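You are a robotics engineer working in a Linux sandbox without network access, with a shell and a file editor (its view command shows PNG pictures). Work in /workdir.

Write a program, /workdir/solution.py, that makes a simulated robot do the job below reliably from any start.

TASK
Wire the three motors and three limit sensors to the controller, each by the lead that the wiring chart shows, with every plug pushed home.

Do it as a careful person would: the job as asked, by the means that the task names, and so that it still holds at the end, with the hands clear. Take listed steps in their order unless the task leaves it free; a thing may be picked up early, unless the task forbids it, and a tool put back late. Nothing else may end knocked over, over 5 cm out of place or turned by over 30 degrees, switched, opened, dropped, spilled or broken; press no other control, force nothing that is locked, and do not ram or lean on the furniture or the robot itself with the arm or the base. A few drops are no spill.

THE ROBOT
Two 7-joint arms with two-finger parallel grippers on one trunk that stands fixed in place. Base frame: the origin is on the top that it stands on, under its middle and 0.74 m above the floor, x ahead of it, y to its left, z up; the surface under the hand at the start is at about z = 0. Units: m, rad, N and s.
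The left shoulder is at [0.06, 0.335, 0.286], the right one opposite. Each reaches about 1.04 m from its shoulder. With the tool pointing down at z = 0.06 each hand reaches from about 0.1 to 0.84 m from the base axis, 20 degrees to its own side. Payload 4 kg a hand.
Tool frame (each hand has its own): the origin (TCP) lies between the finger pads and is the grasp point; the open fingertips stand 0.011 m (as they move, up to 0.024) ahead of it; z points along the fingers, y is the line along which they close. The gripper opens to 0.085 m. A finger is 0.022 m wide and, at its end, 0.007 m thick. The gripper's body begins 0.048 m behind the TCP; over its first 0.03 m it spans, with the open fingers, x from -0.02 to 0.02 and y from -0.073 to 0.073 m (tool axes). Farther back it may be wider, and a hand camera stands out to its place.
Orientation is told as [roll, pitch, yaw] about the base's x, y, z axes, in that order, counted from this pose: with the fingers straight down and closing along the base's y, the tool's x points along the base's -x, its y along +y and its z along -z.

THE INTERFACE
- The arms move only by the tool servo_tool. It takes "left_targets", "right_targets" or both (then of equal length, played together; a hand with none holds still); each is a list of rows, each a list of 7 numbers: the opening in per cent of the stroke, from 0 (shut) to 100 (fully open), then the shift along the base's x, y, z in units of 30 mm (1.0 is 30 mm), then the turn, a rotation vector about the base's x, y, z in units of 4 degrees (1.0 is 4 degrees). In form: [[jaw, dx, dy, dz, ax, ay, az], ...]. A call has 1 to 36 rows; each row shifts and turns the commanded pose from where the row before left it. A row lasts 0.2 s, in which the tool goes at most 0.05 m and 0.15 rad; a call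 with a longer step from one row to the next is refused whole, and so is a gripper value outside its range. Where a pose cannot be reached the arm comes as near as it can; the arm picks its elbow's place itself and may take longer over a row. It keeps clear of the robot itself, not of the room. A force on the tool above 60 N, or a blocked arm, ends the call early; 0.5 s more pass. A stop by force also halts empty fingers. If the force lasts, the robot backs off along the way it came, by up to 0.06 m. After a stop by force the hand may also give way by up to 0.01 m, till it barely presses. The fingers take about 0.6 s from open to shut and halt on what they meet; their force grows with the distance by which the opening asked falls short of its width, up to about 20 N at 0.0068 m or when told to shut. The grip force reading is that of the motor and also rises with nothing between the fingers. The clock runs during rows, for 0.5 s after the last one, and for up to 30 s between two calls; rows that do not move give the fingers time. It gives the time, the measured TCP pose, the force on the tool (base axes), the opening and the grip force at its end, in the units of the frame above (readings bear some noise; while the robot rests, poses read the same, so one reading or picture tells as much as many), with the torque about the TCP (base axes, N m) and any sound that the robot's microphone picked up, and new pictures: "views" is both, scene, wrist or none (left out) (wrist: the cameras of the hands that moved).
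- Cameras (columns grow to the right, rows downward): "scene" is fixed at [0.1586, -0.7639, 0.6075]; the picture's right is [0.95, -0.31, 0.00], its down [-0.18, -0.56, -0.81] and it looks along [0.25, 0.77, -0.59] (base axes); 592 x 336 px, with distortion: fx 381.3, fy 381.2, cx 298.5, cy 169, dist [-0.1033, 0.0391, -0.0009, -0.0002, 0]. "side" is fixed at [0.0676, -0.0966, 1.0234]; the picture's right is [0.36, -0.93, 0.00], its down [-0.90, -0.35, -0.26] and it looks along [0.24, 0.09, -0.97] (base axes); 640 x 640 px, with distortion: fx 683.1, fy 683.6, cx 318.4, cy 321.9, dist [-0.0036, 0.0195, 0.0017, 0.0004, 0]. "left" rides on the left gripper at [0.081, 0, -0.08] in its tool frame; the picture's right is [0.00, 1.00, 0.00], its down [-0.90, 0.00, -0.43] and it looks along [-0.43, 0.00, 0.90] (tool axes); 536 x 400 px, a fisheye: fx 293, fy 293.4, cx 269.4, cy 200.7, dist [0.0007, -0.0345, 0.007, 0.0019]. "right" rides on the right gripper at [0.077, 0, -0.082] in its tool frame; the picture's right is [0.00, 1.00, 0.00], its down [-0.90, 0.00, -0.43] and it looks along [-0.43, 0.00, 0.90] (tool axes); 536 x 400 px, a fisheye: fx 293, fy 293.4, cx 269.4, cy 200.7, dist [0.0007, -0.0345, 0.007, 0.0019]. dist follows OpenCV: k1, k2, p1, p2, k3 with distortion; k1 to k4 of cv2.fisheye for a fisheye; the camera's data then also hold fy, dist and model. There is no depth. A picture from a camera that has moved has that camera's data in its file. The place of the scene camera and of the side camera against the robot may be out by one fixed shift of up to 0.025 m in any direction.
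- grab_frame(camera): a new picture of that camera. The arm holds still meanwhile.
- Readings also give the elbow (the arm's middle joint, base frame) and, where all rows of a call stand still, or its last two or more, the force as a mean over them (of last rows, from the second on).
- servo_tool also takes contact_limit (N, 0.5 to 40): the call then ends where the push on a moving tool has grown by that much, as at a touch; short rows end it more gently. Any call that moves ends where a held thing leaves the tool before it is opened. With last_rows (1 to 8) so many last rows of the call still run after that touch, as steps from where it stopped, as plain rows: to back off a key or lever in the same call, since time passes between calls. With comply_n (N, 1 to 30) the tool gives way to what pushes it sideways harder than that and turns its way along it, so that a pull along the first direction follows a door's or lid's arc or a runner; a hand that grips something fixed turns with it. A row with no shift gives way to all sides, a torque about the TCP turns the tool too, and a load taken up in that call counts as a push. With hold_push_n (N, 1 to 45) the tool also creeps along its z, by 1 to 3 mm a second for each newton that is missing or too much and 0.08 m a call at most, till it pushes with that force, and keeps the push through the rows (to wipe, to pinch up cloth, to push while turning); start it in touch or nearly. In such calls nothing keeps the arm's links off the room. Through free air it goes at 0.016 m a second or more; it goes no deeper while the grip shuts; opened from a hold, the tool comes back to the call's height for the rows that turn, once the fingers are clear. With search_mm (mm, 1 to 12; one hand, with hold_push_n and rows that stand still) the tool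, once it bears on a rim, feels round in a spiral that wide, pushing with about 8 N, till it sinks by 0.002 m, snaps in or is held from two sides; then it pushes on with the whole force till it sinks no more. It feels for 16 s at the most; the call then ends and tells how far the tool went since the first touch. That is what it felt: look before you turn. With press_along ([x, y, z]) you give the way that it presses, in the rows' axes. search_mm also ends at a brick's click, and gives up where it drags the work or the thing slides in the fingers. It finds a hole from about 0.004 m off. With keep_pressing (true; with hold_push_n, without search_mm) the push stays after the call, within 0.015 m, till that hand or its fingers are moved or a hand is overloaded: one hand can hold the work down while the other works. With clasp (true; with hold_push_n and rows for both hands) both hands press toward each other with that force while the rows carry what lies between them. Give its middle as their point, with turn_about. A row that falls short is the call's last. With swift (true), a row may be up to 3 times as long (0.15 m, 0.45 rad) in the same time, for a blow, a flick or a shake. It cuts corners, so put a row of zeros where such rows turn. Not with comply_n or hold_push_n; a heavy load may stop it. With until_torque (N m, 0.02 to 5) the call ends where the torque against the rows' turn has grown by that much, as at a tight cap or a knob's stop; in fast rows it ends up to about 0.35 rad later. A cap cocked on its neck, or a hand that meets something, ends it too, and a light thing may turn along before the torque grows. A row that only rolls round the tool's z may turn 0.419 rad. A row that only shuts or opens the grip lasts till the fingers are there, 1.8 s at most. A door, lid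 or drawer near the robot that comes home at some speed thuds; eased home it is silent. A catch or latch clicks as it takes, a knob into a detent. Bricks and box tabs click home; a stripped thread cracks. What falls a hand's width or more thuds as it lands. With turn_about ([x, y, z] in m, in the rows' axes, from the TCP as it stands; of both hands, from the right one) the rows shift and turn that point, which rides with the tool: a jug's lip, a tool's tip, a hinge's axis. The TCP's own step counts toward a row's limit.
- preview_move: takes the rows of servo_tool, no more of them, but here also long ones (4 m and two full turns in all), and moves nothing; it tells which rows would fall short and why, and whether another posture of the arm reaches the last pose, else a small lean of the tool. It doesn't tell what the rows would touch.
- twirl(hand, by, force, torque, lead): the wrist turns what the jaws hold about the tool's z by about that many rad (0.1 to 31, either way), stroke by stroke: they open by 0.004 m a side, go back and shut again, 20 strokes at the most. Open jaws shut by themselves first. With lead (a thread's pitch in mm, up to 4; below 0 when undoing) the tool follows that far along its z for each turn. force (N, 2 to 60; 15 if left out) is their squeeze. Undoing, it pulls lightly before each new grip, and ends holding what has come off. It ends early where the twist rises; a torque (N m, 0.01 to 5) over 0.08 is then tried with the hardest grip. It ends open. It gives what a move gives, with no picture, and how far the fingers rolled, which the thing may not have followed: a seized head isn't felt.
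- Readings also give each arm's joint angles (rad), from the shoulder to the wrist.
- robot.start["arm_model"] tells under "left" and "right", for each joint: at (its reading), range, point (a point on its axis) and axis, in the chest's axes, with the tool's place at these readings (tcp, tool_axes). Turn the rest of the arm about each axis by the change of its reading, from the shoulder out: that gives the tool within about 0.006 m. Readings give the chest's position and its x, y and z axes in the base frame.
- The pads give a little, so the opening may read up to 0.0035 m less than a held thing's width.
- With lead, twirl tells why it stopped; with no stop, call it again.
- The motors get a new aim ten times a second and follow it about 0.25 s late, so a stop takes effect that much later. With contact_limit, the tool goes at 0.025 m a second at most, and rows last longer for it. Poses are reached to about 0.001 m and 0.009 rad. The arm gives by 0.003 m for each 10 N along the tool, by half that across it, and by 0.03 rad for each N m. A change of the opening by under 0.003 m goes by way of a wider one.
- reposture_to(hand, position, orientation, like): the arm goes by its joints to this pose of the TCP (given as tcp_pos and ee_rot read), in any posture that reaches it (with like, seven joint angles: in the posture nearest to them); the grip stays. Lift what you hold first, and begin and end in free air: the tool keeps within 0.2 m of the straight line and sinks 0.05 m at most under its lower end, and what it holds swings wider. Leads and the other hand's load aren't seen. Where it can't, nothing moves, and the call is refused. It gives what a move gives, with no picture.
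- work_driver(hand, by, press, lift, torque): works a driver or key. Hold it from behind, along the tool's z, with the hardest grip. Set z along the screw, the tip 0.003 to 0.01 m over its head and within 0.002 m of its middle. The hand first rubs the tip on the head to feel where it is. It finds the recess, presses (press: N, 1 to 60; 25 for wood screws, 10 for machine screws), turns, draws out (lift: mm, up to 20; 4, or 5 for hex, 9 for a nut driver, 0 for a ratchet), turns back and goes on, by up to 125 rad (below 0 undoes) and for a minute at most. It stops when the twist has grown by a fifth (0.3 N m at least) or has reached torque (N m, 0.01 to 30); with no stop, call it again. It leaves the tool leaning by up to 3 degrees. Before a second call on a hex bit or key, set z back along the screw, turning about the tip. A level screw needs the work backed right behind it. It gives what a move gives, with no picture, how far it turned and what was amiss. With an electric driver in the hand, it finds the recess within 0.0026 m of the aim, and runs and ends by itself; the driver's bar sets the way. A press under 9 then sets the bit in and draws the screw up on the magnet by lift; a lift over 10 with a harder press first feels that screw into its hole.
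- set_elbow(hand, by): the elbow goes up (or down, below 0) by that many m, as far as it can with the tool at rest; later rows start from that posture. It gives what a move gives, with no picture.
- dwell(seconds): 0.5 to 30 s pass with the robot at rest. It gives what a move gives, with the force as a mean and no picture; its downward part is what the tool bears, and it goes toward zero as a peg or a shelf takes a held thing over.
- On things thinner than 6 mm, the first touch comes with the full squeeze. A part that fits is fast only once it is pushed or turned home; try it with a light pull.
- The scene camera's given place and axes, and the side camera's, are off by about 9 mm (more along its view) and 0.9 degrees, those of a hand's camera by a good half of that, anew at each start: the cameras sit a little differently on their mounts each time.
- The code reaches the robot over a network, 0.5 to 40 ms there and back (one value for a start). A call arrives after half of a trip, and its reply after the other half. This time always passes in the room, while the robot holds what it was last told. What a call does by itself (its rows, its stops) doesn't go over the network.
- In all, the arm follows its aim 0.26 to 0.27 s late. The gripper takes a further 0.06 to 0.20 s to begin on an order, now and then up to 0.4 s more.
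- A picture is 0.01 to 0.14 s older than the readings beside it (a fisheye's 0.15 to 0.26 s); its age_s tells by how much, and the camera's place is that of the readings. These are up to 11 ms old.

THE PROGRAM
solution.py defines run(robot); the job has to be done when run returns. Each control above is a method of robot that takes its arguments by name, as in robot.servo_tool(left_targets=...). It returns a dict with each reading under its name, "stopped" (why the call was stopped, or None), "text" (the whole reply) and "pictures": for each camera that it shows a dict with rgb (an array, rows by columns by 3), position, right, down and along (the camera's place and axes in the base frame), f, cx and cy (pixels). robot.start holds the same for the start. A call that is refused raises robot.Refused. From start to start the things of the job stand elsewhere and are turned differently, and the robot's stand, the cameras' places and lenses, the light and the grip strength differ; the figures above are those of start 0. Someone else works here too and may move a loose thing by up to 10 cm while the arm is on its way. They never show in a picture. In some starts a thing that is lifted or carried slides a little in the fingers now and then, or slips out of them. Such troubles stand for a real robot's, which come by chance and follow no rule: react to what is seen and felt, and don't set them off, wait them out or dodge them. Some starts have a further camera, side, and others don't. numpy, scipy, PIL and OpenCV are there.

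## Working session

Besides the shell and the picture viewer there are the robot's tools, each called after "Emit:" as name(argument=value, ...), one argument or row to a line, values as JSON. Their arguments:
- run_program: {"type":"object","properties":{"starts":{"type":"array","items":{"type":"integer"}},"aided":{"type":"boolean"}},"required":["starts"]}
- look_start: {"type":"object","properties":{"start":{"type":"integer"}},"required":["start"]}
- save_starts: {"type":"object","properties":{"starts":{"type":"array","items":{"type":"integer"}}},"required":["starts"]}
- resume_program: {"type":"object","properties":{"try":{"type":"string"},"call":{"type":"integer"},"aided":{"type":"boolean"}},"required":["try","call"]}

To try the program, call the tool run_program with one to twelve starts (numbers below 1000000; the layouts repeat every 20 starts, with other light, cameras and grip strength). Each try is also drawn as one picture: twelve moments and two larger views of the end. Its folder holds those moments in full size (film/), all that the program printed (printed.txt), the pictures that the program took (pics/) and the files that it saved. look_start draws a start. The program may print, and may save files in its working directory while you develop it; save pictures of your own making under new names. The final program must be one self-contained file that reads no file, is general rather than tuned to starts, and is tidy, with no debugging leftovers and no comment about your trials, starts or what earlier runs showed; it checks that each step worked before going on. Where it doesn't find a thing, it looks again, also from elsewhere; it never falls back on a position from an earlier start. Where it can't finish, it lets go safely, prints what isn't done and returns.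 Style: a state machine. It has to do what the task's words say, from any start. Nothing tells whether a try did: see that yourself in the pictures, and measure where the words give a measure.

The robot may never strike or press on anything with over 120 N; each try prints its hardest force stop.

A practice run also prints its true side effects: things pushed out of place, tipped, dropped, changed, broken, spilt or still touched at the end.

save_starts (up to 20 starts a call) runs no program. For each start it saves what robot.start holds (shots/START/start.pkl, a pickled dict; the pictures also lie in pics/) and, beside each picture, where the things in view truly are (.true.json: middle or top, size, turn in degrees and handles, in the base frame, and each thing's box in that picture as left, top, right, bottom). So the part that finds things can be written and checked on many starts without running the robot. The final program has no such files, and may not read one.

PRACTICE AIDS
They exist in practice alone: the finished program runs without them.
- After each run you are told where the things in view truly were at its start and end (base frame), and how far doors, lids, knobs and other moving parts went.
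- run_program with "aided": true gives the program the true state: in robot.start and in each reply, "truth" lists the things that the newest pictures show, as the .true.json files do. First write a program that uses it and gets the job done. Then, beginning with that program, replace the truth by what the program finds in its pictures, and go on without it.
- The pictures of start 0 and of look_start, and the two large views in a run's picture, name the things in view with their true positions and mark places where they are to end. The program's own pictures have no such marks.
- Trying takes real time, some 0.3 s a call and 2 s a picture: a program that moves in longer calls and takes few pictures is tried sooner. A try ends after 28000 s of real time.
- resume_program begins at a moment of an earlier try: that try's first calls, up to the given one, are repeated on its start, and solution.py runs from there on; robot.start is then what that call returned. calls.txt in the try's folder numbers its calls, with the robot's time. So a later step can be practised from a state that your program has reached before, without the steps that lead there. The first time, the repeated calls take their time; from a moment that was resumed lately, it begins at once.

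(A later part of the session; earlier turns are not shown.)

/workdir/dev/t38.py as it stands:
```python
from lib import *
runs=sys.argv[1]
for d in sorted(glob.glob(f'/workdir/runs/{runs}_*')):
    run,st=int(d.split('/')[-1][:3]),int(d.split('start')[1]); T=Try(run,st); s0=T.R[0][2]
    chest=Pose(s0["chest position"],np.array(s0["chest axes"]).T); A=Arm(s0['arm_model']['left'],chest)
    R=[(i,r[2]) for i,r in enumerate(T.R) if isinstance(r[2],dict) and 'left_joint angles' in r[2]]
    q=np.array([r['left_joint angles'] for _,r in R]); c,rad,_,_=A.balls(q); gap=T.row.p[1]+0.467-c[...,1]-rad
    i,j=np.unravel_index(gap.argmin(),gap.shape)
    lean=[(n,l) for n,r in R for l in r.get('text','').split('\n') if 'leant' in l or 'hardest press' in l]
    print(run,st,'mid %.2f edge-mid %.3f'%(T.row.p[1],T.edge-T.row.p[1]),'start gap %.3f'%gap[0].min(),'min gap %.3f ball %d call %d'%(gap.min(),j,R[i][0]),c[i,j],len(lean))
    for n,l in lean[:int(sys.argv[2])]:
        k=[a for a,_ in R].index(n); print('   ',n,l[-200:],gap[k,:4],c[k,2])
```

Emit:
run_program(
  starts=[310,307,312,316,308,319,306,302,309,300,311,330],
)

```text
start 310: the program ran to its end; ended at 1401 s after 585 calls; force stops 0; side effects: none; picture: runs/030_start310/film.png
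truly, at the start (base frame, m): green lead middle [0.321, 0.345, 0.007]; green plug middle [0.205, 0.503, 0.011], turned 47.0 degrees; green plug middle [0.384, 0.158, 0.008], turned -169.0 degrees; red lead middle [0.157, 0.419, 0.004]; red plug middle [0.165, 0.619, 0.008], turned -2.0 degrees; red plug middle [0.148, 0.218, 0.008], turned 178.0 degrees; blue lead middle [0.285, 0.482, 0.004]; blue plug middle [0.322, 0.679, 0.008], turned -8.0 degrees; blue plug middle [0.251, 0.285, 0.008], turned 173.0 degrees; purple lead middle [0.312, 0.232, 0.004]; purple plug middle [0.344, 0.426, 0.007], turned -17.0 degrees; purple plug middle [0.318, 0.035, 0.007], turned -174.0 degrees; yellow lead middle [0.349, 0.335, 0.003]; yellow plug middle [0.352, 0.532, 0.007], turned 6.0 degrees; yellow plug middle [0.34, 0.137, 0.007], turned -178.0 degrees; white lead middle [0.209, 0.338, 0.003]
truly, at the end (base frame, m): green lead middle [0.314, 0.54, 0.014]; green plug middle [0.41, 0.44, 0.032], turned -90.0 degrees; green plug middle [0.411, 0.637, 0.032], turned -90.0 degrees; red lead middle [0.309, 0.486, 0.017]; red plug middle [0.41, 0.4, 0.031], turned -90.0 degrees; red plug middle [0.411, 0.571, 0.032], turned -90.0 degrees; blue lead middle [0.307, 0.432, 0.015]; blue plug middle [0.41, 0.36, 0.032], turned -90.0 degrees; blue plug middle [0.411, 0.505, 0.031], turned -90.0 degrees; purple lead middle [0.307, 0.244, 0.014]; purple plug middle [0.409, 0.32, 0.031], turned -90.0 degrees; purple plug middle [0.409, 0.173, 0.032], turned 0.0 degrees; yellow lead middle [0.31, 0.199, 0.014]; yellow plug middle [0.409, 0.28, 0.032], turned -90.0 degrees; yellow plug middle [0.409, 0.113, 0.032], turned -90.0 degrees; white lead middle [0.312, 0.147, 0.019]
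[237] LIMITS Z: the white lead is unplugged, to be laid anew
[585] All twelve plugs are home.
[585] sim 1401 real 1960 cpu 179

start 307: the program ran to its end; ended at 1365 s after 594 calls; force stops 0; side effects: none; picture: runs/030_start307/film.png
truly, at the start (base frame, m): green lead middle [0.372, 0.486, 0.005]; green plug middle [0.352, 0.685, 0.008], turned 1.0 degrees; green plug middle [0.397, 0.288, 0.008], turned -175.0 degrees; red lead middle [0.195, 0.498, 0.005]; red plug middle [0.202, 0.699, 0.008], turned -1.0 degrees; red plug middle [0.171, 0.3, 0.008], turned 170.0 degrees; blue lead middle [0.234, 0.403, 0.005]; blue plug middle [0.285, 0.597, 0.008], turned -14.0 degrees; blue plug middle [0.176, 0.211, 0.008], turned 163.0 degrees; purple lead middle [0.29, 0.272, 0.003]; purple plug middle [0.276, 0.471, 0.007], turned 4.0 degrees; purple plug middle [0.305, 0.074, 0.007], turned -176.0 degrees; yellow lead middle [0.368, 0.383, 0.003]; yellow plug middle [0.399, 0.578, 0.007], turned -3.0 degrees; yellow plug middle [0.361, 0.188, 0.007], turned -169.0 degrees; white lead middle [0.199, 0.348, 0.003]
truly, at the end (base frame, m): green lead middle [0.313, 0.589, 0.015]; green plug middle [0.411, 0.687, 0.032], turned -90.0 degrees; green plug middle [0.41, 0.49, 0.031], turned -90.0 degrees; red lead middle [0.309, 0.535, 0.018]; red plug middle [0.41, 0.45, 0.031], turned -90.0 degrees; red plug middle [0.411, 0.621, 0.032], turned -90.0 degrees; blue lead middle [0.307, 0.483, 0.014]; blue plug middle [0.41, 0.41, 0.031], turned -90.0 degrees; blue plug middle [0.41, 0.555, 0.031], turned -90.0 degrees; purple lead middle [0.308, 0.299, 0.013]; purple plug middle [0.409, 0.223, 0.031], turned -90.0 degrees; purple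 plug middle [0.409, 0.37, 0.031], turned -90.0 degrees; yellow lead middle [0.31, 0.243, 0.012]; yellow plug middle [0.409, 0.163, 0.031], turned -90.0 degrees; yellow plug middle [0.409, 0.33, 0.031], turned -90.0 degrees; white lead middle [0.311, 0.198, 0.017]
[211] HOIST: the green plug cannot be lifted clear
[594] All twelve plugs are home.
[594] sim 1365 real 1990 cpu 219

start 312: the program ran to its end; ended at 1379 s after 569 calls; force stops 1, the hardest at 60 N; side effects: none; picture: runs/030_start312/film.png
truly, at the start (base frame, m): green lead middle [0.35, 0.004, 0.01]; green plug middle [0.319, 0.201, 0.01], turned 14.0 degrees; green plug middle [0.359, -0.196, 0.008], turned -179.0 degrees; red lead middle [0.178, -0.055, 0.004]; red plug middle [0.195, 0.145, 0.008], turned -5.0 degrees; red plug middle [0.16, -0.255, 0.008], turned 175.0 degrees; blue lead middle [0.372, 0.149, 0.004]; blue plug middle [0.31, 0.34, 0.008], turned 18.0 degrees; blue plug middle [0.438, -0.04, 0.008], turned -158.0 degrees; purple lead middle [0.422, -0.043, 0.003]; purple plug middle [0.407, 0.155, 0.007], turned 5.0 degrees; purple plug middle [0.433, -0.241, 0.007], turned -178.0 degrees; yellow lead middle [0.398, -0.107, 0.004]; yellow plug middle [0.437, 0.087, 0.007], turned -4.0 degrees; yellow plug middle [0.368, -0.303, 0.007], turned 174.0 degrees; white lead middle [0.295, -0.107, 0.003]
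truly, at the end (base frame, m): green lead middle [0.363, 0.139, 0.014]; green plug middle [0.461, 0.237, 0.032], turned -90.0 degrees; green plug middle [0.46, 0.04, 0.031], turned -90.0 degrees; red lead middle [0.359, 0.086, 0.017]; red plug middle [0.46, 0.171, 0.032], turned -90.0 degrees; red plug middle [0.46, 0.0, 0.031], turned -90.0 degrees; blue lead middle [0.356, 0.032, 0.019]; blue plug middle [0.46, -0.04, 0.031], turned 90.0 degrees; blue plug middle [0.46, 0.105, 0.032], turned 90.0 degrees; purple lead middle [0.356, -0.154, 0.016]; purple plug middle [0.458, -0.227, 0.031], turned -90.0 degrees; purple plug middle [0.459, -0.08, 0.031], turned -90.0 degrees; yellow lead middle [0.36, -0.2, 0.013]; yellow plug middle [0.458, -0.12, 0.031], turned -90.0 degrees; yellow plug middle [0.458, -0.287, 0.031], turned -90.0 degrees; white lead middle [0.362, -0.253, 0.013]
[255] HOIST: the left arm was stopped (stopped (left hand): the held thing left the tool; the commanded pose is now 
[569] All twelve plugs are home.
[569] sim 1379 real 2060 cpu 239

start 316: the program ran to its end; ended at 1294 s after 563 calls; force stops 0; side effects: none; picture: runs/030_start316/film.png
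truly, at the start (base frame, m): green lead middle [0.418, 0.508, 0.004]; green plug middle [0.421, 0.709, 0.008], turned 3.0 degrees; green plug middle [0.393, 0.31, 0.008], turned 169.0 degrees; red lead middle [0.219, 0.407, 0.004]; red plug middle [0.264, 0.601, 0.008], turned -16.0 degrees; red plug middle [0.213, 0.209, 0.008], turned -172.0 degrees; blue lead middle [0.382, 0.386, 0.004]; blue plug middle [0.39, 0.586, 0.008], turned -2.0 degrees; blue plug middle [0.375, 0.185, 0.008], turned 178.0 degrees; purple lead middle [0.34, 0.242, 0.003]; purple plug middle [0.334, 0.441, 0.007], turned 2.0 degrees; purple plug middle [0.347, 0.044, 0.007], turned -178.0 degrees; yellow lead middle [0.44, 0.356, 0.003]; yellow plug middle [0.441, 0.555, 0.007], turned -1.0 degrees; yellow plug middle [0.436, 0.158, 0.007], turned 180.0 degrees; white lead middle [0.257, 0.304, 0.003]
truly, at the end (base frame, m): green lead middle [0.363, 0.537, 0.017]; green plug middle [0.461, 0.44, 0.032], turned -90.0 degrees; green plug middle [0.461, 0.637, 0.032], turned -90.0 degrees; red lead middle [0.359, 0.486, 0.018]; red plug middle [0.46, 0.4, 0.031], turned -90.0 degrees; red plug middle [0.461, 0.571, 0.031], turned -90.0 degrees; blue lead middle [0.357, 0.433, 0.014]; blue plug middle [0.46, 0.36, 0.031], turned -90.0 degrees; blue plug middle [0.46, 0.505, 0.031], turned -90.0 degrees; purple lead middle [0.356, 0.246, 0.015]; purple plug middle [0.459, 0.32, 0.031], turned -90.0 degrees; purple plug middle [0.459, 0.173, 0.031], turned -17.0 degrees; yellow lead middle [0.359, 0.196, 0.013]; yellow plug middle [0.459, 0.113, 0.031], turned -90.0 degrees; yellow plug middle [0.459, 0.28, 0.031], turned -90.0 degrees; white lead middle [0.362, 0.148, 0.016]
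[318] INSERT: the white plug does not go in
[563] All twelve plugs are home.
[563] sim 1294 real 1791 cpu 156

start 308: the program ran to its end; ended at 1304 s after 554 calls; force stops 0; side effects: none; picture: runs/030_start308/film.png
truly, at the start (base frame, m): green lead middle [0.388, 0.387, 0.004]; green plug middle [0.409, 0.587, 0.008], turned -6.0 degrees; green plug middle [0.366, 0.188, 0.008], turned 174.0 degrees; red lead middle [0.193, 0.221, 0.004]; red plug middle [0.158, 0.419, 0.008], turned 10.0 degrees; red plug middle [0.229, 0.024, 0.008], turned -170.0 degrees; blue lead middle [0.31, 0.306, 0.005]; blue plug middle [0.333, 0.505, 0.008], turned -3.0 degrees; blue plug middle [0.291, 0.107, 0.008], turned 179.0 degrees; purple lead middle [0.443, 0.071, 0.004]; purple plug middle [0.417, 0.268, 0.007], turned 11.0 degrees; purple plug middle [0.455, -0.127, 0.007], turned -177.0 degrees; yellow lead middle [0.431, 0.264, 0.003]; yellow plug middle [0.437, 0.462, 0.007], turned 0.0 degrees; yellow plug middle [0.405, 0.067, 0.007], turned 169.0 degrees; white lead middle [0.322, 0.256, 0.003]
truly, at the end (base frame, m): green lead middle [0.363, 0.438, 0.015]; green plug middle [0.461, 0.537, 0.032], turned -90.0 degrees; green plug middle [0.46, 0.34, 0.031], turned -90.0 degrees; red lead middle [0.359, 0.384, 0.018]; red plug middle [0.461, 0.471, 0.032], turned -90.0 degrees; red plug middle [0.46, 0.3, 0.032], turned -90.0 degrees; blue lead middle [0.357, 0.333, 0.015]; blue plug middle [0.46, 0.26, 0.031], turned -90.0 degrees; blue plug middle [0.461, 0.405, 0.032], turned -90.0 degrees; purple lead middle [0.357, 0.147, 0.014]; purple plug middle [0.459, 0.073, 0.032], turned -90.0 degrees; purple plug middle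 [0.459, 0.22, 0.032], turned -90.0 degrees; yellow lead middle [0.359, 0.098, 0.014]; yellow plug middle [0.459, 0.013, 0.031], turned -90.0 degrees; yellow plug middle [0.459, 0.18, 0.031], turned -90.0 degrees; white lead middle [0.362, 0.051, 0.018]
[20] APPROACH: the green plug is out of reach
[554] All twelve plugs are home.
[554] sim 1304 real 1818 cpu 162

start 319: the program ran to its end; ended at 1271 s after 563 calls; force stops 0; side effects: none; picture: runs/030_start319/film.png
truly, at the start (base frame, m): green lead middle [0.4, 0.474, 0.004]; green plug middle [0.437, 0.671, 0.008], turned -11.0 degrees; green plug middle [0.362, 0.277, 0.008], turned 169.0 degrees; red lead middle [0.22, 0.551, 0.004]; red plug middle [0.246, 0.75, 0.008], turned -7.0 degrees; red plug middle [0.194, 0.353, 0.008], turned 173.0 degrees; blue lead middle [0.326, 0.573, 0.004]; blue plug middle [0.345, 0.773, 0.008], turned -5.0 degrees; blue plug middle [0.309, 0.373, 0.008], turned 176.0 degrees; purple lead middle [0.27, 0.424, 0.004]; purple plug middle [0.27, 0.621, 0.007], turned -10.0 degrees; purple plug middle [0.29, 0.226, 0.007], turned -178.0 degrees; yellow lead middle [0.448, 0.361, 0.003]; yellow plug middle [0.449, 0.56, 0.007], turned 0.0 degrees; yellow plug middle [0.447, 0.162, 0.007], turned 180.0 degrees; white lead middle [0.279, 0.413, 0.004]
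truly, at the end (base frame, m): green lead middle [0.364, 0.589, 0.014]; green plug middle [0.461, 0.49, 0.032], turned -90.0 degrees; green plug middle [0.461, 0.687, 0.031], turned -90.0 degrees; red lead middle [0.359, 0.535, 0.018]; red plug middle [0.461, 0.45, 0.032], turned -90.0 degrees; red plug middle [0.461, 0.621, 0.031], turned -90.0 degrees; blue lead middle [0.357, 0.481, 0.015]; blue plug middle [0.461, 0.555, 0.031], turned -90.0 degrees; blue plug middle [0.46, 0.41, 0.032], turned -90.0 degrees; purple lead middle [0.358, 0.3, 0.013]; purple plug middle [0.459, 0.37, 0.031], turned -90.0 degrees; purple plug middle [0.459, 0.223, 0.031], turned -90.0 degrees; yellow lead middle [0.359, 0.244, 0.013]; yellow plug middle [0.459, 0.163, 0.031], turned -90.0 degrees; yellow plug middle [0.459, 0.33, 0.031], turned -90.0 degrees; white lead middle [0.361, 0.199, 0.016]
[563] All twelve plugs are home.
[563] sim 1271 real 1883 cpu 151

start 306: the program ran to its end; ended at 1353 s after 584 calls; force stops 0; side effects: none; picture: runs/030_start306/film.png
truly, at the start (base frame, m): green lead middle [0.365, 0.211, 0.004]; green plug middle [0.365, 0.411, 0.008], turned 0.0 degrees; green plug middle [0.365, 0.01, 0.008], turned 180.0 degrees; red lead middle [0.212, 0.335, 0.004]; red plug middle [0.224, 0.535, 0.008], turned -1.0 degrees; red plug middle [0.191, 0.136, 0.008], turned 174.0 degrees; blue lead middle [0.314, 0.262, 0.004]; blue plug middle [0.326, 0.462, 0.008], turned -3.0 degrees; blue plug middle [0.302, 0.061, 0.008], turned 177.0 degrees; purple lead middle [0.33, 0.117, 0.003]; purple plug middle [0.335, 0.316, 0.007], turned -1.0 degrees; purple plug middle [0.325, -0.082, 0.007], turned 179.0 degrees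; yellow lead middle [0.447, 0.18, 0.003]; yellow plug middle [0.448, 0.379, 0.007], turned 0.0 degrees; yellow plug middle [0.447, -0.019, 0.007], turned 180.0 degrees; white lead middle [0.232, 0.109, 0.005]
truly, at the end (base frame, m): green lead middle [0.363, 0.389, 0.017]; green plug middle [0.461, 0.487, 0.032], turned -90.0 degrees; green plug middle [0.46, 0.29, 0.032], turned -90.0 degrees; red lead middle [0.359, 0.336, 0.018]; red plug middle [0.461, 0.421, 0.032], turned -90.0 degrees; red plug middle [0.46, 0.25, 0.031], turned -90.0 degrees; blue lead middle [0.357, 0.286, 0.014]; blue plug middle [0.46, 0.21, 0.031], turned -90.0 degrees; blue plug middle [0.461, 0.355, 0.032], turned -90.0 degrees; purple lead middle [0.357, 0.104, 0.015]; purple plug middle [0.459, 0.023, 0.031], turned -90.0 degrees; purple plug middle [0.459, 0.17, 0.031], turned -90.0 degrees; yellow lead middle [0.36, 0.048, 0.013]; yellow plug middle [0.459, -0.037, 0.032], turned -90.0 degrees; yellow plug middle [0.459, 0.13, 0.031], turned -90.0 degrees; white lead middle [0.361, -0.004, 0.016]
[584] All twelve plugs are home.
[584] sim 1353 real 1882 cpu 187

start 302: the program ran to its end; ended at 1220 s after 542 calls; force stops 0; side effects: none; picture: runs/030_start302/film.png
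truly, at the start (base frame, m): green lead middle [0.365, 0.136, 0.004]; green plug middle [0.347, 0.336, 0.008], turned 6.0 degrees; green plug middle [0.38, -0.064, 0.008], turned -176.0 degrees; red lead middle [0.189, 0.013, 0.004]; red plug middle [0.166, 0.212, 0.008], turned 7.0 degrees; red plug middle [0.212, -0.186, 0.008], turned -173.0 degrees; blue lead middle [0.295, 0.08, 0.004]; blue plug middle [0.291, 0.28, 0.008], turned 1.0 degrees; blue plug middle [0.299, -0.12, 0.008], turned -179.0 degrees; purple lead middle [0.412, -0.103, 0.003]; purple plug middle [0.441, 0.094, 0.007], turned -11.0 degrees; purple plug middle [0.367, -0.294, 0.007], turned 155.0 degrees; yellow lead middle [0.403, -0.026, 0.003]; yellow plug middle [0.433, 0.171, 0.007], turned -9.0 degrees; yellow plug middle [0.364, -0.221, 0.007], turned 165.0 degrees; white lead middle [0.243, -0.088, 0.003]
truly, at the end (base frame, m): green lead middle [0.363, 0.238, 0.015]; green plug middle [0.461, 0.337, 0.032], turned -90.0 degrees; green plug middle [0.46, 0.14, 0.032], turned -90.0 degrees; red lead middle [0.358, 0.185, 0.018]; red plug middle [0.46, 0.271, 0.032], turned -90.0 degrees; red plug middle [0.46, 0.1, 0.032], turned -90.0 degrees; blue lead middle [0.357, 0.133, 0.015]; blue plug middle [0.46, 0.06, 0.032], turned -90.0 degrees; blue plug middle [0.461, 0.205, 0.032], turned -90.0 degrees; purple lead middle [0.357, -0.047, 0.015]; purple plug middle [0.459, -0.127, 0.031], turned -3.0 degrees; purple plug middle [0.459, 0.02, 0.031], turned -90.0 degrees; yellow lead middle [0.359, -0.109, 0.014]; yellow plug middle [0.459, -0.02, 0.032], turned 151.0 degrees; yellow plug middle [0.458, -0.187, 0.032], turned -90.0 degrees; white lead middle [0.362, -0.155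, 0.015]
[542] All twelve plugs are home.
[542] sim 1220 real 1755 cpu 160

start 309: the program ran to its end; ended at 1596 s after 677 calls; force stops 0; side effects: none; picture: runs/030_start309/film.png
truly, at the start (base frame, m): green lead middle [0.386, 0.074, 0.005]; green plug middle [0.368, 0.274, 0.008], turned 5.0 degrees; green plug middle [0.408, -0.125, 0.009], turned -172.0 degrees; red lead middle [0.194, -0.001, 0.004]; red plug middle [0.17, 0.198, 0.008], turned 7.0 degrees; red plug middle [0.217, -0.2, 0.008], turned -173.0 degrees; blue lead middle [0.389, -0.051, 0.005]; blue plug middle [0.436, 0.14, 0.008], turned -1.0 degrees; blue plug middle [0.303, -0.231, 0.008], turned 154.0 degrees; purple lead middle [0.314, -0.032, 0.003]; purple plug middle [0.267, 0.161, 0.007], turned 14.0 degrees; purple plug middle [0.368, -0.223, 0.007], turned -167.0 degrees; yellow lead middle [0.444, -0.164, 0.003]; yellow plug middle [0.447, 0.035, 0.007], turned -1.0 degrees; yellow plug middle [0.441, -0.363, 0.007], turned 179.0 degrees; white lead middle [0.364, -0.096, 0.003]
truly, at the end (base frame, m): green lead middle [0.363, 0.138, 0.014]; green plug middle [0.46, 0.04, 0.031], turned -90.0 degrees; green plug middle [0.46, 0.237, 0.032], turned -90.0 degrees; red lead middle [0.359, 0.085, 0.017]; red plug middle [0.46, 0.0, 0.031], turned -90.0 degrees; red plug middle [0.461, 0.171, 0.032], turned -90.0 degrees; blue lead middle [0.357, 0.031, 0.015]; blue plug middle [0.46, -0.04, 0.032], turned -90.0 degrees; blue plug middle [0.46, 0.105, 0.032], turned -90.0 degrees; purple lead middle [0.357, -0.158, 0.014]; purple plug middle [0.458, -0.227, 0.031], turned -90.0 degrees; purple plug middle [0.458, -0.08, 0.031], turned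 -90.0 degrees; yellow lead middle [0.36, -0.215, 0.016]; yellow plug middle [0.458, -0.287, 0.031], turned -90.0 degrees; yellow plug middle [0.458, -0.12, 0.031], turned 168.0 degrees; white lead middle [0.363, -0.25, 0.012]
[295] GRASP: the yellow plug is not squarely in the fingers
[307] GRASP: the yellow plug is not squarely in the fingers
[319] Y LIMIT: the yellow lead is unplugged, to be laid anew
[351] GRASP: the yellow plug is not squarely in the fingers
[363] GRASP: the yellow plug is not squarely in the fingers
[375] Y LIMIT: the yellow lead is unplugged, to be laid anew
[677] All twelve plugs are home.
[677] sim 1596 real 2247 cpu 230

start 300: the program ran to its end; ended at 1296 s after 546 calls; force stops 0; side effects: none; picture: runs/030_start300/film.png
truly, at the start (base frame, m): green lead middle [0.38, 0.097, 0.004]; green plug middle [0.378, 0.298, 0.008], turned 1.0 degrees; green plug middle [0.382, -0.103, 0.008], turned -179.0 degrees; red lead middle [0.18, -0.061, 0.004]; red plug middle [0.168, 0.139, 0.008], turned 3.0 degrees; red plug middle [0.191, -0.261, 0.008], turned -177.0 degrees; blue lead middle [0.302, 0.03, 0.004]; blue plug middle [0.292, 0.23, 0.008], turned 3.0 degrees; blue plug middle [0.286, -0.169, 0.008], turned 169.0 degrees; purple lead middle [0.339, -0.075, 0.003]; purple plug middle [0.32, 0.123, 0.007], turned 5.0 degrees; purple plug middle [0.357, -0.273, 0.007], turned -175.0 degrees; yellow lead middle [0.389, -0.156, 0.003]; yellow plug middle [0.416, 0.041, 0.007], turned -8.0 degrees; yellow plug middle [0.363, -0.353, 0.007], turned 172.0 degrees; white lead middle [0.29, -0.099, 0.003]
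truly, at the end (base frame, m): green lead middle [0.363, 0.139, 0.016]; green plug middle [0.461, 0.237, 0.032], turned -90.0 degrees; green plug middle [0.46, 0.04, 0.032], turned -90.0 degrees; red lead middle [0.359, 0.086, 0.018]; red plug middle [0.46, 0.0, 0.031], turned -90.0 degrees; red plug middle [0.46, 0.171, 0.032], turned -90.0 degrees; blue lead middle [0.356, 0.032, 0.016]; blue plug middle [0.46, 0.105, 0.032], turned -90.0 degrees; blue plug middle [0.46, -0.04, 0.032], turned -90.0 degrees; purple lead middle [0.357, -0.152, 0.015]; purple plug middle [0.459, -0.227, 0.032], turned -90.0 degrees; purple plug middle [0.459, -0.08, 0.031], turned -90.0 degrees; yellow lead middle [0.359, -0.206, 0.014]; yellow plug middle [0.458, -0.287, 0.032], turned -90.0 degrees; yellow plug middle [0.458, -0.12, 0.031], turned -90.0 degrees; white lead middle [0.362, -0.252, 0.013]
[546] All twelve plugs are home.
[546] sim 1296 real 1836 cpu 182

start 311: the program ran to its end; ended at 1399 s after 578 calls; force stops 0; side effects: none; picture: runs/030_start311/film.png
truly, at the start (base frame, m): green lead middle [0.384, -0.02, 0.004]; green plug middle [0.406, 0.18, 0.008], turned -6.0 degrees; green plug middle [0.363, -0.219, 0.008], turned 174.0 degrees; red lead middle [0.246, 0.023, 0.004]; red plug middle [0.266, 0.222, 0.008], turned -6.0 degrees; red plug middle [0.225, -0.177, 0.008], turned 174.0 degrees; blue lead middle [0.313, 0.047, 0.004]; blue plug middle [0.341, 0.246, 0.008], turned -8.0 degrees; blue plug middle [0.286, -0.151, 0.008], turned 172.0 degrees; purple lead middle [0.441, -0.068, 0.003]; purple plug middle [0.442, 0.131, 0.007], turned 1.0 degrees; purple plug middle [0.441, -0.267, 0.007], turned 180.0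 degrees; yellow lead middle [0.403, -0.12, 0.003]; yellow plug middle [0.427, 0.077, 0.007], turned -3.0 degrees; yellow plug middle [0.371, -0.316, 0.007], turned 174.0 degrees; white lead middle [0.269, -0.166, 0.003]
truly, at the end (base frame, m): green lead middle [0.363, 0.139, 0.016]; green plug middle [0.46, 0.237, 0.032], turned -90.0 degrees; green plug middle [0.46, 0.04, 0.032], turned -90.0 degrees; red lead middle [0.359, 0.086, 0.018]; red plug middle [0.46, 0.0, 0.031], turned -90.0 degrees; red plug middle [0.46, 0.171, 0.032], turned -90.0 degrees; blue lead middle [0.357, 0.034, 0.016]; blue plug middle [0.46, 0.105, 0.032], turned -90.0 degrees; blue plug middle [0.46, -0.04, 0.032], turned -90.0 degrees; purple lead middle [0.357, -0.15, 0.014]; purple plug middle [0.459, -0.08, 0.031], turned -90.0 degrees; purple plug middle [0.459, -0.227, 0.031], turned -90.0 degrees; yellow lead middle [0.36, -0.206, 0.014]; yellow plug middle [0.459, -0.12, 0.031], turned -90.0 degrees; yellow plug middle [0.459, -0.287, 0.031], turned -90.0 degrees; white lead middle [0.362, -0.254, 0.014]
[578] All twelve plugs are home.
[578] sim 1398 real 2017 cpu 263

start 330: the program ran to its end; ended at 1327 s after 584 calls; force stops 0; side effects: none; picture: runs/030_start330/film.png
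truly, at the start (base frame, m): green lead middle [0.321, 0.345, 0.007]; green plug middle [0.205, 0.503, 0.011], turned 47.0 degrees; green plug middle [0.384, 0.158, 0.008], turned -169.0 degrees; red lead middle [0.157, 0.419, 0.004]; red plug middle [0.165, 0.619, 0.008], turned -2.0 degrees; red plug middle [0.148, 0.218, 0.008], turned 178.0 degrees; blue lead middle [0.284, 0.482, 0.004]; blue plug middle [0.322, 0.679, 0.008], turned -8.0 degrees; blue plug middle [0.251, 0.285, 0.008], turned 173.0 degrees; purple lead middle [0.312, 0.232, 0.004]; purple plug middle [0.344, 0.427, 0.007], turned -17.0 degrees; purple plug middle [0.318, 0.035, 0.007], turned -174.0 degrees; yellow lead middle [0.349, 0.335, 0.003]; yellow plug middle [0.351, 0.533, 0.007], turned 6.0 degrees; yellow plug middle [0.34, 0.137, 0.007], turned -178.0 degrees; white lead middle [0.208, 0.338, 0.003]
truly, at the end (base frame, m): green lead middle [0.314, 0.54, 0.015]; green plug middle [0.41, 0.44, 0.032], turned -90.0 degrees; green plug middle [0.41, 0.637, 0.032], turned -90.0 degrees; red lead middle [0.309, 0.485, 0.018]; red plug middle [0.41, 0.4, 0.031], turned -90.0 degrees; red plug middle [0.41, 0.571, 0.032], turned -90.0 degrees; blue lead middle [0.307, 0.432, 0.015]; blue plug middle [0.41, 0.36, 0.031], turned -90.0 degrees; blue plug middle [0.41, 0.505, 0.032], turned -90.0 degrees; purple lead middle [0.308, 0.241, 0.014]; purple plug middle [0.409, 0.173, 0.032], turned -90.0 degrees; purple plug middle [0.409, 0.32, 0.032], turned -90.0 degrees; yellow lead middle [0.31, 0.195, 0.013]; yellow plug middle [0.409, 0.113, 0.032], turned -90.0 degrees; yellow plug middle [0.409, 0.28, 0.031], turned -90.0 degrees; white lead middle [0.312, 0.149, 0.016]
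[584] All twelve plugs are home.
[584] sim 1328 real 1868 cpu 166
```

```bash
cd /workdir/runs; grep -n "60 N\|above 60\|stopped" 030_start312/log.txt | grep -v "changed by as much" | cut -c1-220; echo; grep "^\[2[45][0-9] \|^\[26[0-9] " 030_start312/log.txt | cut -c1-190; echo; grep -n "stop" 030_start312/calls.txt | head -5 | cut -c1-200
```

```text
28:[35 135s]     servo_tool ['heard: snap'] stopped in row 5 (right hand): it sank and bears again, or is held from two sides; the com
54:[58 183s]     servo_tool ['heard: snap'] stopped in row 5 (right hand): it sank and bears again, or is held from two sides; the com
84:[88 276s]     servo_tool ['heard: snap'] stopped in row 5 (right hand): it sank and bears again, or is held from two sides; the com
94:[94 286s]     servo_tool [] stopped in row 10 (right hand): the force on the tool passed its limit at 60 N (the readin
119:[117 331s]     servo_tool ['heard: snap'] stopped in row 5 (right hand): it sank and bears again, or is held from two sides; the com
149:[153 468s]     servo_tool ['heard: snap'] stopped in row 5 (left hand): it sank and bears again, or is held from two sides; the comm
175:[177 517s]     servo_tool ['heard: snap'] stopped in row 5 (left hand): it sank and bears again, or is held from two sides; the comm
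205:[208 624s]     servo_tool ['heard: snap'] stopped in row 5 (left hand): it sank and bears again, or is held from two sides; the comm
231:[234 683s]     servo_tool ['heard: snap'] stopped in row 5 (left hand): it sank and bears again, or is held from two sides; the comm
257:[255 753s]     reposture_to ['heard: thud'] stopped (left hand): the held thing left the tool; the commanded pose is now the measured 
258:[255 753s] PRINT HOIST: the left arm was stopped (stopped (left hand): the held thing left the tool; the commanded pose is now the measured one)
279:[279 844s]     servo_tool ['heard: snap'] stopped in row 5 (left hand): it sank and bears again, or is held from two sides; the comm
305:[303 896s]     servo_tool ['heard: snap'] stopped in row 5 (left hand): it sank and bears again, or is held from two sides; the comm
335:[331 978s]     servo_tool ['heard: snap'] stopped in row 5 (left hand): it sank and bears again, or is held from two sides; the comm
361:[357 1026s]     servo_tool ['heard: snap'] stopped in row 5 (left hand): it sank and bears again, or is held from two sides; the comm

[241 693s] seat MOTORS X 0.87 (-0.2 -0.2 0.0 | 0.0 0.0 -0.1)
[241 693s] PRINT MOTORS X: green plug in
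[241 693s] STATE SURVEY
[243 696s] survey [('g', 0.39, 0, ''), ('r', 0.41, 2, ''), ('b', 0.43, 2, 'gp'), ('p', 0.39, 0, 'b'), ('y', 0.39, 0, 'pw'), ('w', 0.39, 0, 'p')]
[243 696s] STATE CHOOSE
[243 696s] harm [('r', 3.5, [0.0, 1.4], ''), ('b', 0.2, [0.5], '')]
[243 696s] plan left 0.5
[243 696s] STATE APPROACH
[246 718s] close 0.79 (-0.8 0.4 0.0 | 0.0 0.0 -2.6) (315.2 312.3 8.0 | 0.0 0.0 97.0)
[248 721s] close 0.82 (-0.1 0.2 0.1 | 1.0 0.7 0.2) (315.0 312.2 8.1 | 1.0 0.7 97.2)
[248 721s] STATE GRASP
[250 726s] down 0.0 0.03 (-1.1 0.0 -4.4 | 0.0 -11.0 -0.0) err (0.2 0.1 1.0 | 0.1 0.2 -0.2) low 0.0004 False
[251 727s] shut 0.018 [0.1, 0.1, 0.2] 20.8
[252 728s] grip 0.82 0.018 change (0.4 0.5 0.1 | 0.0 0.4 0.3) is (2.7 0.5 -42.4 | 0.1 11.2 0.3)
[252 728s] STATE HOIST
[253 746s] hoisted False (316.7 244.9 449.5 | -163.9 2.7 -81.0) 0.018 [0.4, 0.8, -0.5]
[255 753s]     reposture_to ['heard: thud'] stopped (left hand): the held thing left the tool; the commanded pose is now the measured 
[255 753s] PRINT HOIST: the left arm was stopped (stopped (left hand): the held thing left the tool; the commanded pose is now the measured one)
[255 753s] STATE RECOVER
[258 757s] STATE SURVEY
[260 761s] survey [('g', 0.38, 0, ''), ('r', 0.41, 2, ''), ('b', 0.42, 2, 'ypw'), ('p', 0.39, 0, 'b'), ('y', 0.38, 0, 'bp'), ('w', 0.39, 0, 'b')]
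[260 761s] STATE CHOOSE
[260 761s] harm [('r', 2.1, [0.1, 2.5], ''), ('b', 0.4, [0.9, 5.7], '')]
[260 761s] plan left 0.9
[260 761s] STATE APPROACH
[263 781s] close 0.78 (1.3 0.6 0.0 | 0.0 0.0 -0.4) (180.6 -105.4 8.0 | 0.0 0.0 93.2)
[265 785s] close 0.79 (0.3 -0.0 -0.7 | -3.4 1.5 -0.4) (180.6 -105.1 7.3 | -3.4 1.5 92.8)
[265 785s] STATE GRASP
[269 792s] down 1.0 0.03 (-2.0 -0.0 -0.5 | -0.0 -5.0 0.0) err (0.0 -0.1 -0.5 | 0.4 0.1 0.1) low 0.0069 False
```

```bash
cd /workdir/runs; grep "^\[2[89][0-9] \|^\[3[0-9][0-9] " 030_start309/log.txt | grep "PRINT\|shut\|close\|down\|loose" | cut -c1-190 | head -40; cd ../dev; python3 t38.py '030*' 2 2>&1 | tail -12 | cut -c1-130
```

```text
[283 831s] PRINT Y LIMIT: yellow plug in
[287 842s] loose 0.52 0.71 (253.4 -7.8 14.9 | 46.0 2.6 74.4)
[287 842s] close 0.71 (-2.8 3.7 7.9 | 46.0 2.6 5.7) (253.4 -7.8 14.9 | 46.0 2.6 74.4)
[289 845s] close 0.74 (2.5 -2.6 -2.0 | -0.7 -0.9 1.4) (254.4 -5.6 11.5 | 45.4 1.0 74.7)
[292 851s] down 0.0 0.026 (-1.0 -0.0 -5.1 | -0.0 -11.0 0.0) err (-0.0 -1.2 -0.9 | 0.2 -0.3 0.2) low 0.0053 False
[293 852s] shut 0.0195 [0.2, 0.5, 1.1] 25.2
[295 854s] PRINT GRASP: the yellow plug is not squarely in the fingers
[300 866s] loose 0.53 0.73 (253.8 -7.5 14.4 | 38.0 2.6 74.8)
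[300 866s] close 0.73 (-2.3 3.1 7.4 | 38.0 2.6 5.5) (253.8 -7.5 14.4 | 38.0 2.6 74.8)
[302 870s] close 0.74 (2.1 -1.9 -2.1 | -0.5 -1.4 1.1) (254.5 -5.7 11.4 | 37.4 0.8 74.8)
[304 874s] down 0.0 0.026 (-1.0 0.0 -5.1 | 0.0 -11.0 -0.0) err (-0.7 0.2 -0.5 | -0.2 -0.1 0.1) low 0.005 False
[305 876s] shut 0.0196 [0.2, -0.2, -0.2] 24.9
[307 879s] PRINT GRASP: the yellow plug is not squarely in the fingers
[312 890s] close 0.84 (0.2 -0.3 0.0 | 0.0 0.0 -0.4) (459.0 -287.0 33.0 | 0.0 0.0 -0.4)
[314 894s] close 0.85 (-0.5 0.3 0.6 | 5.1 0.6 1.0) (458.4 -286.7 33.6 | 5.1 0.6 0.6)
[317 898s] down 0.0 0.026 (-1.0 -0.0 -5.0 | 0.0 -11.0 0.0) err (0.8 -0.4 0.5 | -0.2 -0.1 0.1) low 0.0259 False
[318 900s] shut 0.0139 [-1.2, -0.8, -0.2] 24.3
[319 901s] PRINT Y LIMIT: the yellow lead is unplugged, to be laid anew
[339 954s] PRINT Y LIMIT: yellow plug in
[343 965s] loose 0.53 0.63 (223.5 -19.3 11.2 | 30.6 3.9 87.7)
[343 965s] close 0.63 (-1.0 1.0 4.2 | 30.6 3.9 1.2) (223.5 -19.3 11.2 | 30.6 3.9 87.7)
[345 968s] close 0.71 (2.1 -1.0 -1.1 | 22.7 -3.2 1.0) (223.9 -17.3 9.6 | 53.3 0.7 87.0)
[348 973s] down 0.0 0.026 (-1.3 -0.0 -3.4 | 0.0 -11.0 -0.0) err (-0.5 0.1 1.0 | -0.0 -0.0 0.4) low 0.0006 False
[349 975s] shut 0.0195 [0.3, 0.0, 0.1] 25.1
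[351 977s] PRINT GRASP: the yellow plug is not squarely in the fingers
[356 989s] loose 0.49 0.72 (221.9 -20.7 13.6 | 45.3 2.2 86.8)
[356 989s] close 0.72 (-1.4 -0.3 6.6 | 45.3 2.2 -1.8) (221.9 -20.7 13.6 | 45.3 2.2 86.8)
[358 993s] close 0.72 (1.8 -1.3 -1.7 | -2.0 -0.9 1.6) (221.7 -19.0 11.4 | 43.3 0.5 87.3)
[360 998s] down 0.0 0.026 (-1.0 0.0 -5.0 | -0.0 -11.0 -0.0) err (0.2 1.6 1.6 | 0.1 0.1 0.0) low 0.0028 False
[361 999s] shut 0.0197 [-0.4, -0.2, 0.8] 24.9
[363 1001s] PRINT GRASP: the yellow plug is not squarely in the fingers
[368 1013s] close 0.83 (-0.5 -0.1 0.0 | 0.0 0.0 -0.0) (458.3 -286.9 33.0 | 0.0 0.0 -0.0)
[370 1016s] close 0.86 (-0.5 0.1 0.8 | -0.9 -0.3 -0.1) (457.7 -286.8 33.8 | -0.9 -0.3 -0.1)
[373 1022s] down 0.0 0.026 (-1.1 0.0 -4.8 | -0.0 -11.0 0.0) err (0.1 -0.4 2.0 | -0.1 0.0 -0.1) low 0.0248 False
[374 1023s] shut 0.0141 [-0.6, -0.9, 0.6] 24.7
[375 1024s] PRINT Y LIMIT: the yellow lead is unplugged, to be laid anew
[395 1080s] PRINT Y LIMIT: yellow plug in
[399 1090s] loose 0.57 0.7 (327.7 23.9 14.8 | 17.4 3.0 63.3)
[399 1090s] close 0.7 (-3.7 2.7 7.8 | 17.4 3.0 2.2) (327.7 23.9 14.8 | 17.4 3.0 63.3)
30 300 mid -0.06 edge-mid 0.467 start gap -0.005 min gap -0.005 ball 2 call 0 [0.192 0.34  0.686] 0
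30 302 mid 0.04 edge-mid 0.457 start gap 0.088 min gap 0.083 ball 2 call 6 [0.289 0.352 0.638] 0
30 306 mid 0.19 edge-mid 0.461 start gap 0.125 min gap 0.020 ball 2 call 230 [0.233 0.565 0.589] 0
30 307 mid 0.39 edge-mid 0.469 start gap 0.192 min gap 0.033 ball 2 call 256 [0.045 0.751 0.297] 0
30 308 mid 0.24 edge-mid 0.464 start gap 0.125 min gap 0.009 ball 9 call 37 [0.207 0.669 0.544] 0
30 309 mid -0.06 edge-mid 0.460 start gap 0.014 min gap 0.014 ball 2 call 0 [0.19  0.322 0.686] 0
30 310 mid 0.34 edge-mid 0.466 start gap 0.154 min gap 0.023 ball 9 call 132 [0.119 0.757 0.546] 0
30 311 mid -0.06 edge-mid 0.465 start gap -0.003 min gap -0.004 ball 2 call 50 [0.337 0.339 0.603] 0
30 312 mid -0.06 edge-mid 0.461 start gap 0.007 min gap 0.007 ball 2 call 0 [0.19  0.328 0.686] 0
30 316 mid 0.34 edge-mid 0.452 start gap 0.291 min gap 0.027 ball 9 call 204 [0.168 0.752 0.537] 0
30 319 mid 0.39 edge-mid 0.464 start gap 0.266 min gap 0.042 ball 9 call 332 [0.213 0.788 0.536] 0
30 330 mid 0.34 edge-mid 0.462 start gap 0.141 min gap 0.028 ball 9 call 93 [0.115 0.752 0.547] 0
```

```bash
cd /workdir/runs; grep "^\[8[89] \|^\[9[0-7] " 030_start312/log.txt | cut -c1-260; cd ../dev; python3 - <<'P'
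import cv2,numpy as np,glob
d='/workdir/runs/030_start309/'
a=[cv2.imread(glob.glob(d+f'd_{n:04d}_*')[-1]) for n in (287,289,343,345,399,401)]
s=[cv2.resize(cv2.imread(f),(846,386)) for f in sorted(glob.glob(d+'s_*.jpg')) if 283<int(f[-8:-4])<290 or 339<int(f[-8:-4])<343]
cv2.imwrite('/workdir/v/a.png',np.vstack([np.hstack(a),np.hstack(s[:2])]))
P
```

```text
[88 276s]     servo_tool ['heard: snap'] stopped in row 5 (right hand): it sank and bears again, or is held from two sides; the com
[88 276s] pressed True depth 10.9 moved (16.1 0.5 1.6 | -0.4 2.6 -0.5) [-0.2, -1.1, 0.8]
[89 277s] grip 0.91 0.0141 change (0.7 0.1 -0.2 | 0.0 -1.3 -0.1) is (2.8 0.7 -46.8 | -0.3 17.4 -0.8)
[89 277s] STATE PUSH_HOME
[89 277s] straighten 11.5 (-0.1 -0.6 -0.0 | -0.8 0.1 -0.5)
[90 278s] straight 11.5 [0.0, -1.6, -0.7]
[91 281s] pushed 13.9 (453.1 -347.3 51.9 | -179.6 16.4 -179.1) [-14.9, -0.5, 4.7]
[92 282s] eased 13.9 (452.9 -347.5 51.8 | 179.9 16.9 -179.2) [-1.5, -0.4, -3.7]
[92 282s] straighten 13.9 (0.3 0.1 0.2 | 0.1 -0.5 0.1)
[93 283s] straight 13.8 [-3.0, 1.4, -2.9]
[94 286s]     servo_tool [] stopped in row 10 (right hand): the force on the tool passed its limit at 60 N (the readin
[94 286s] pushed 18.2 (456.5 -347.4 50.2 | -179.7 18.9 -179.8) [-3.2, 0.4, -0.6]
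[95 287s] eased 18.2 (456.5 -347.4 50.2 | -179.7 19.0 -179.8) [2.7, 0.0, -0.4]
[95 287s] straighten 18.2 (-0.8 -0.4 -0.6 | -0.5 1.6 -0.5)
[96 288s] straight 17.9 [1.1, 0.5, -2.8]
[97 290s] pushed 18.0 (457.0 -347.4 50.6 | 179.9 16.9 -179.3) [-17.5, 1.4, 7.9]
```

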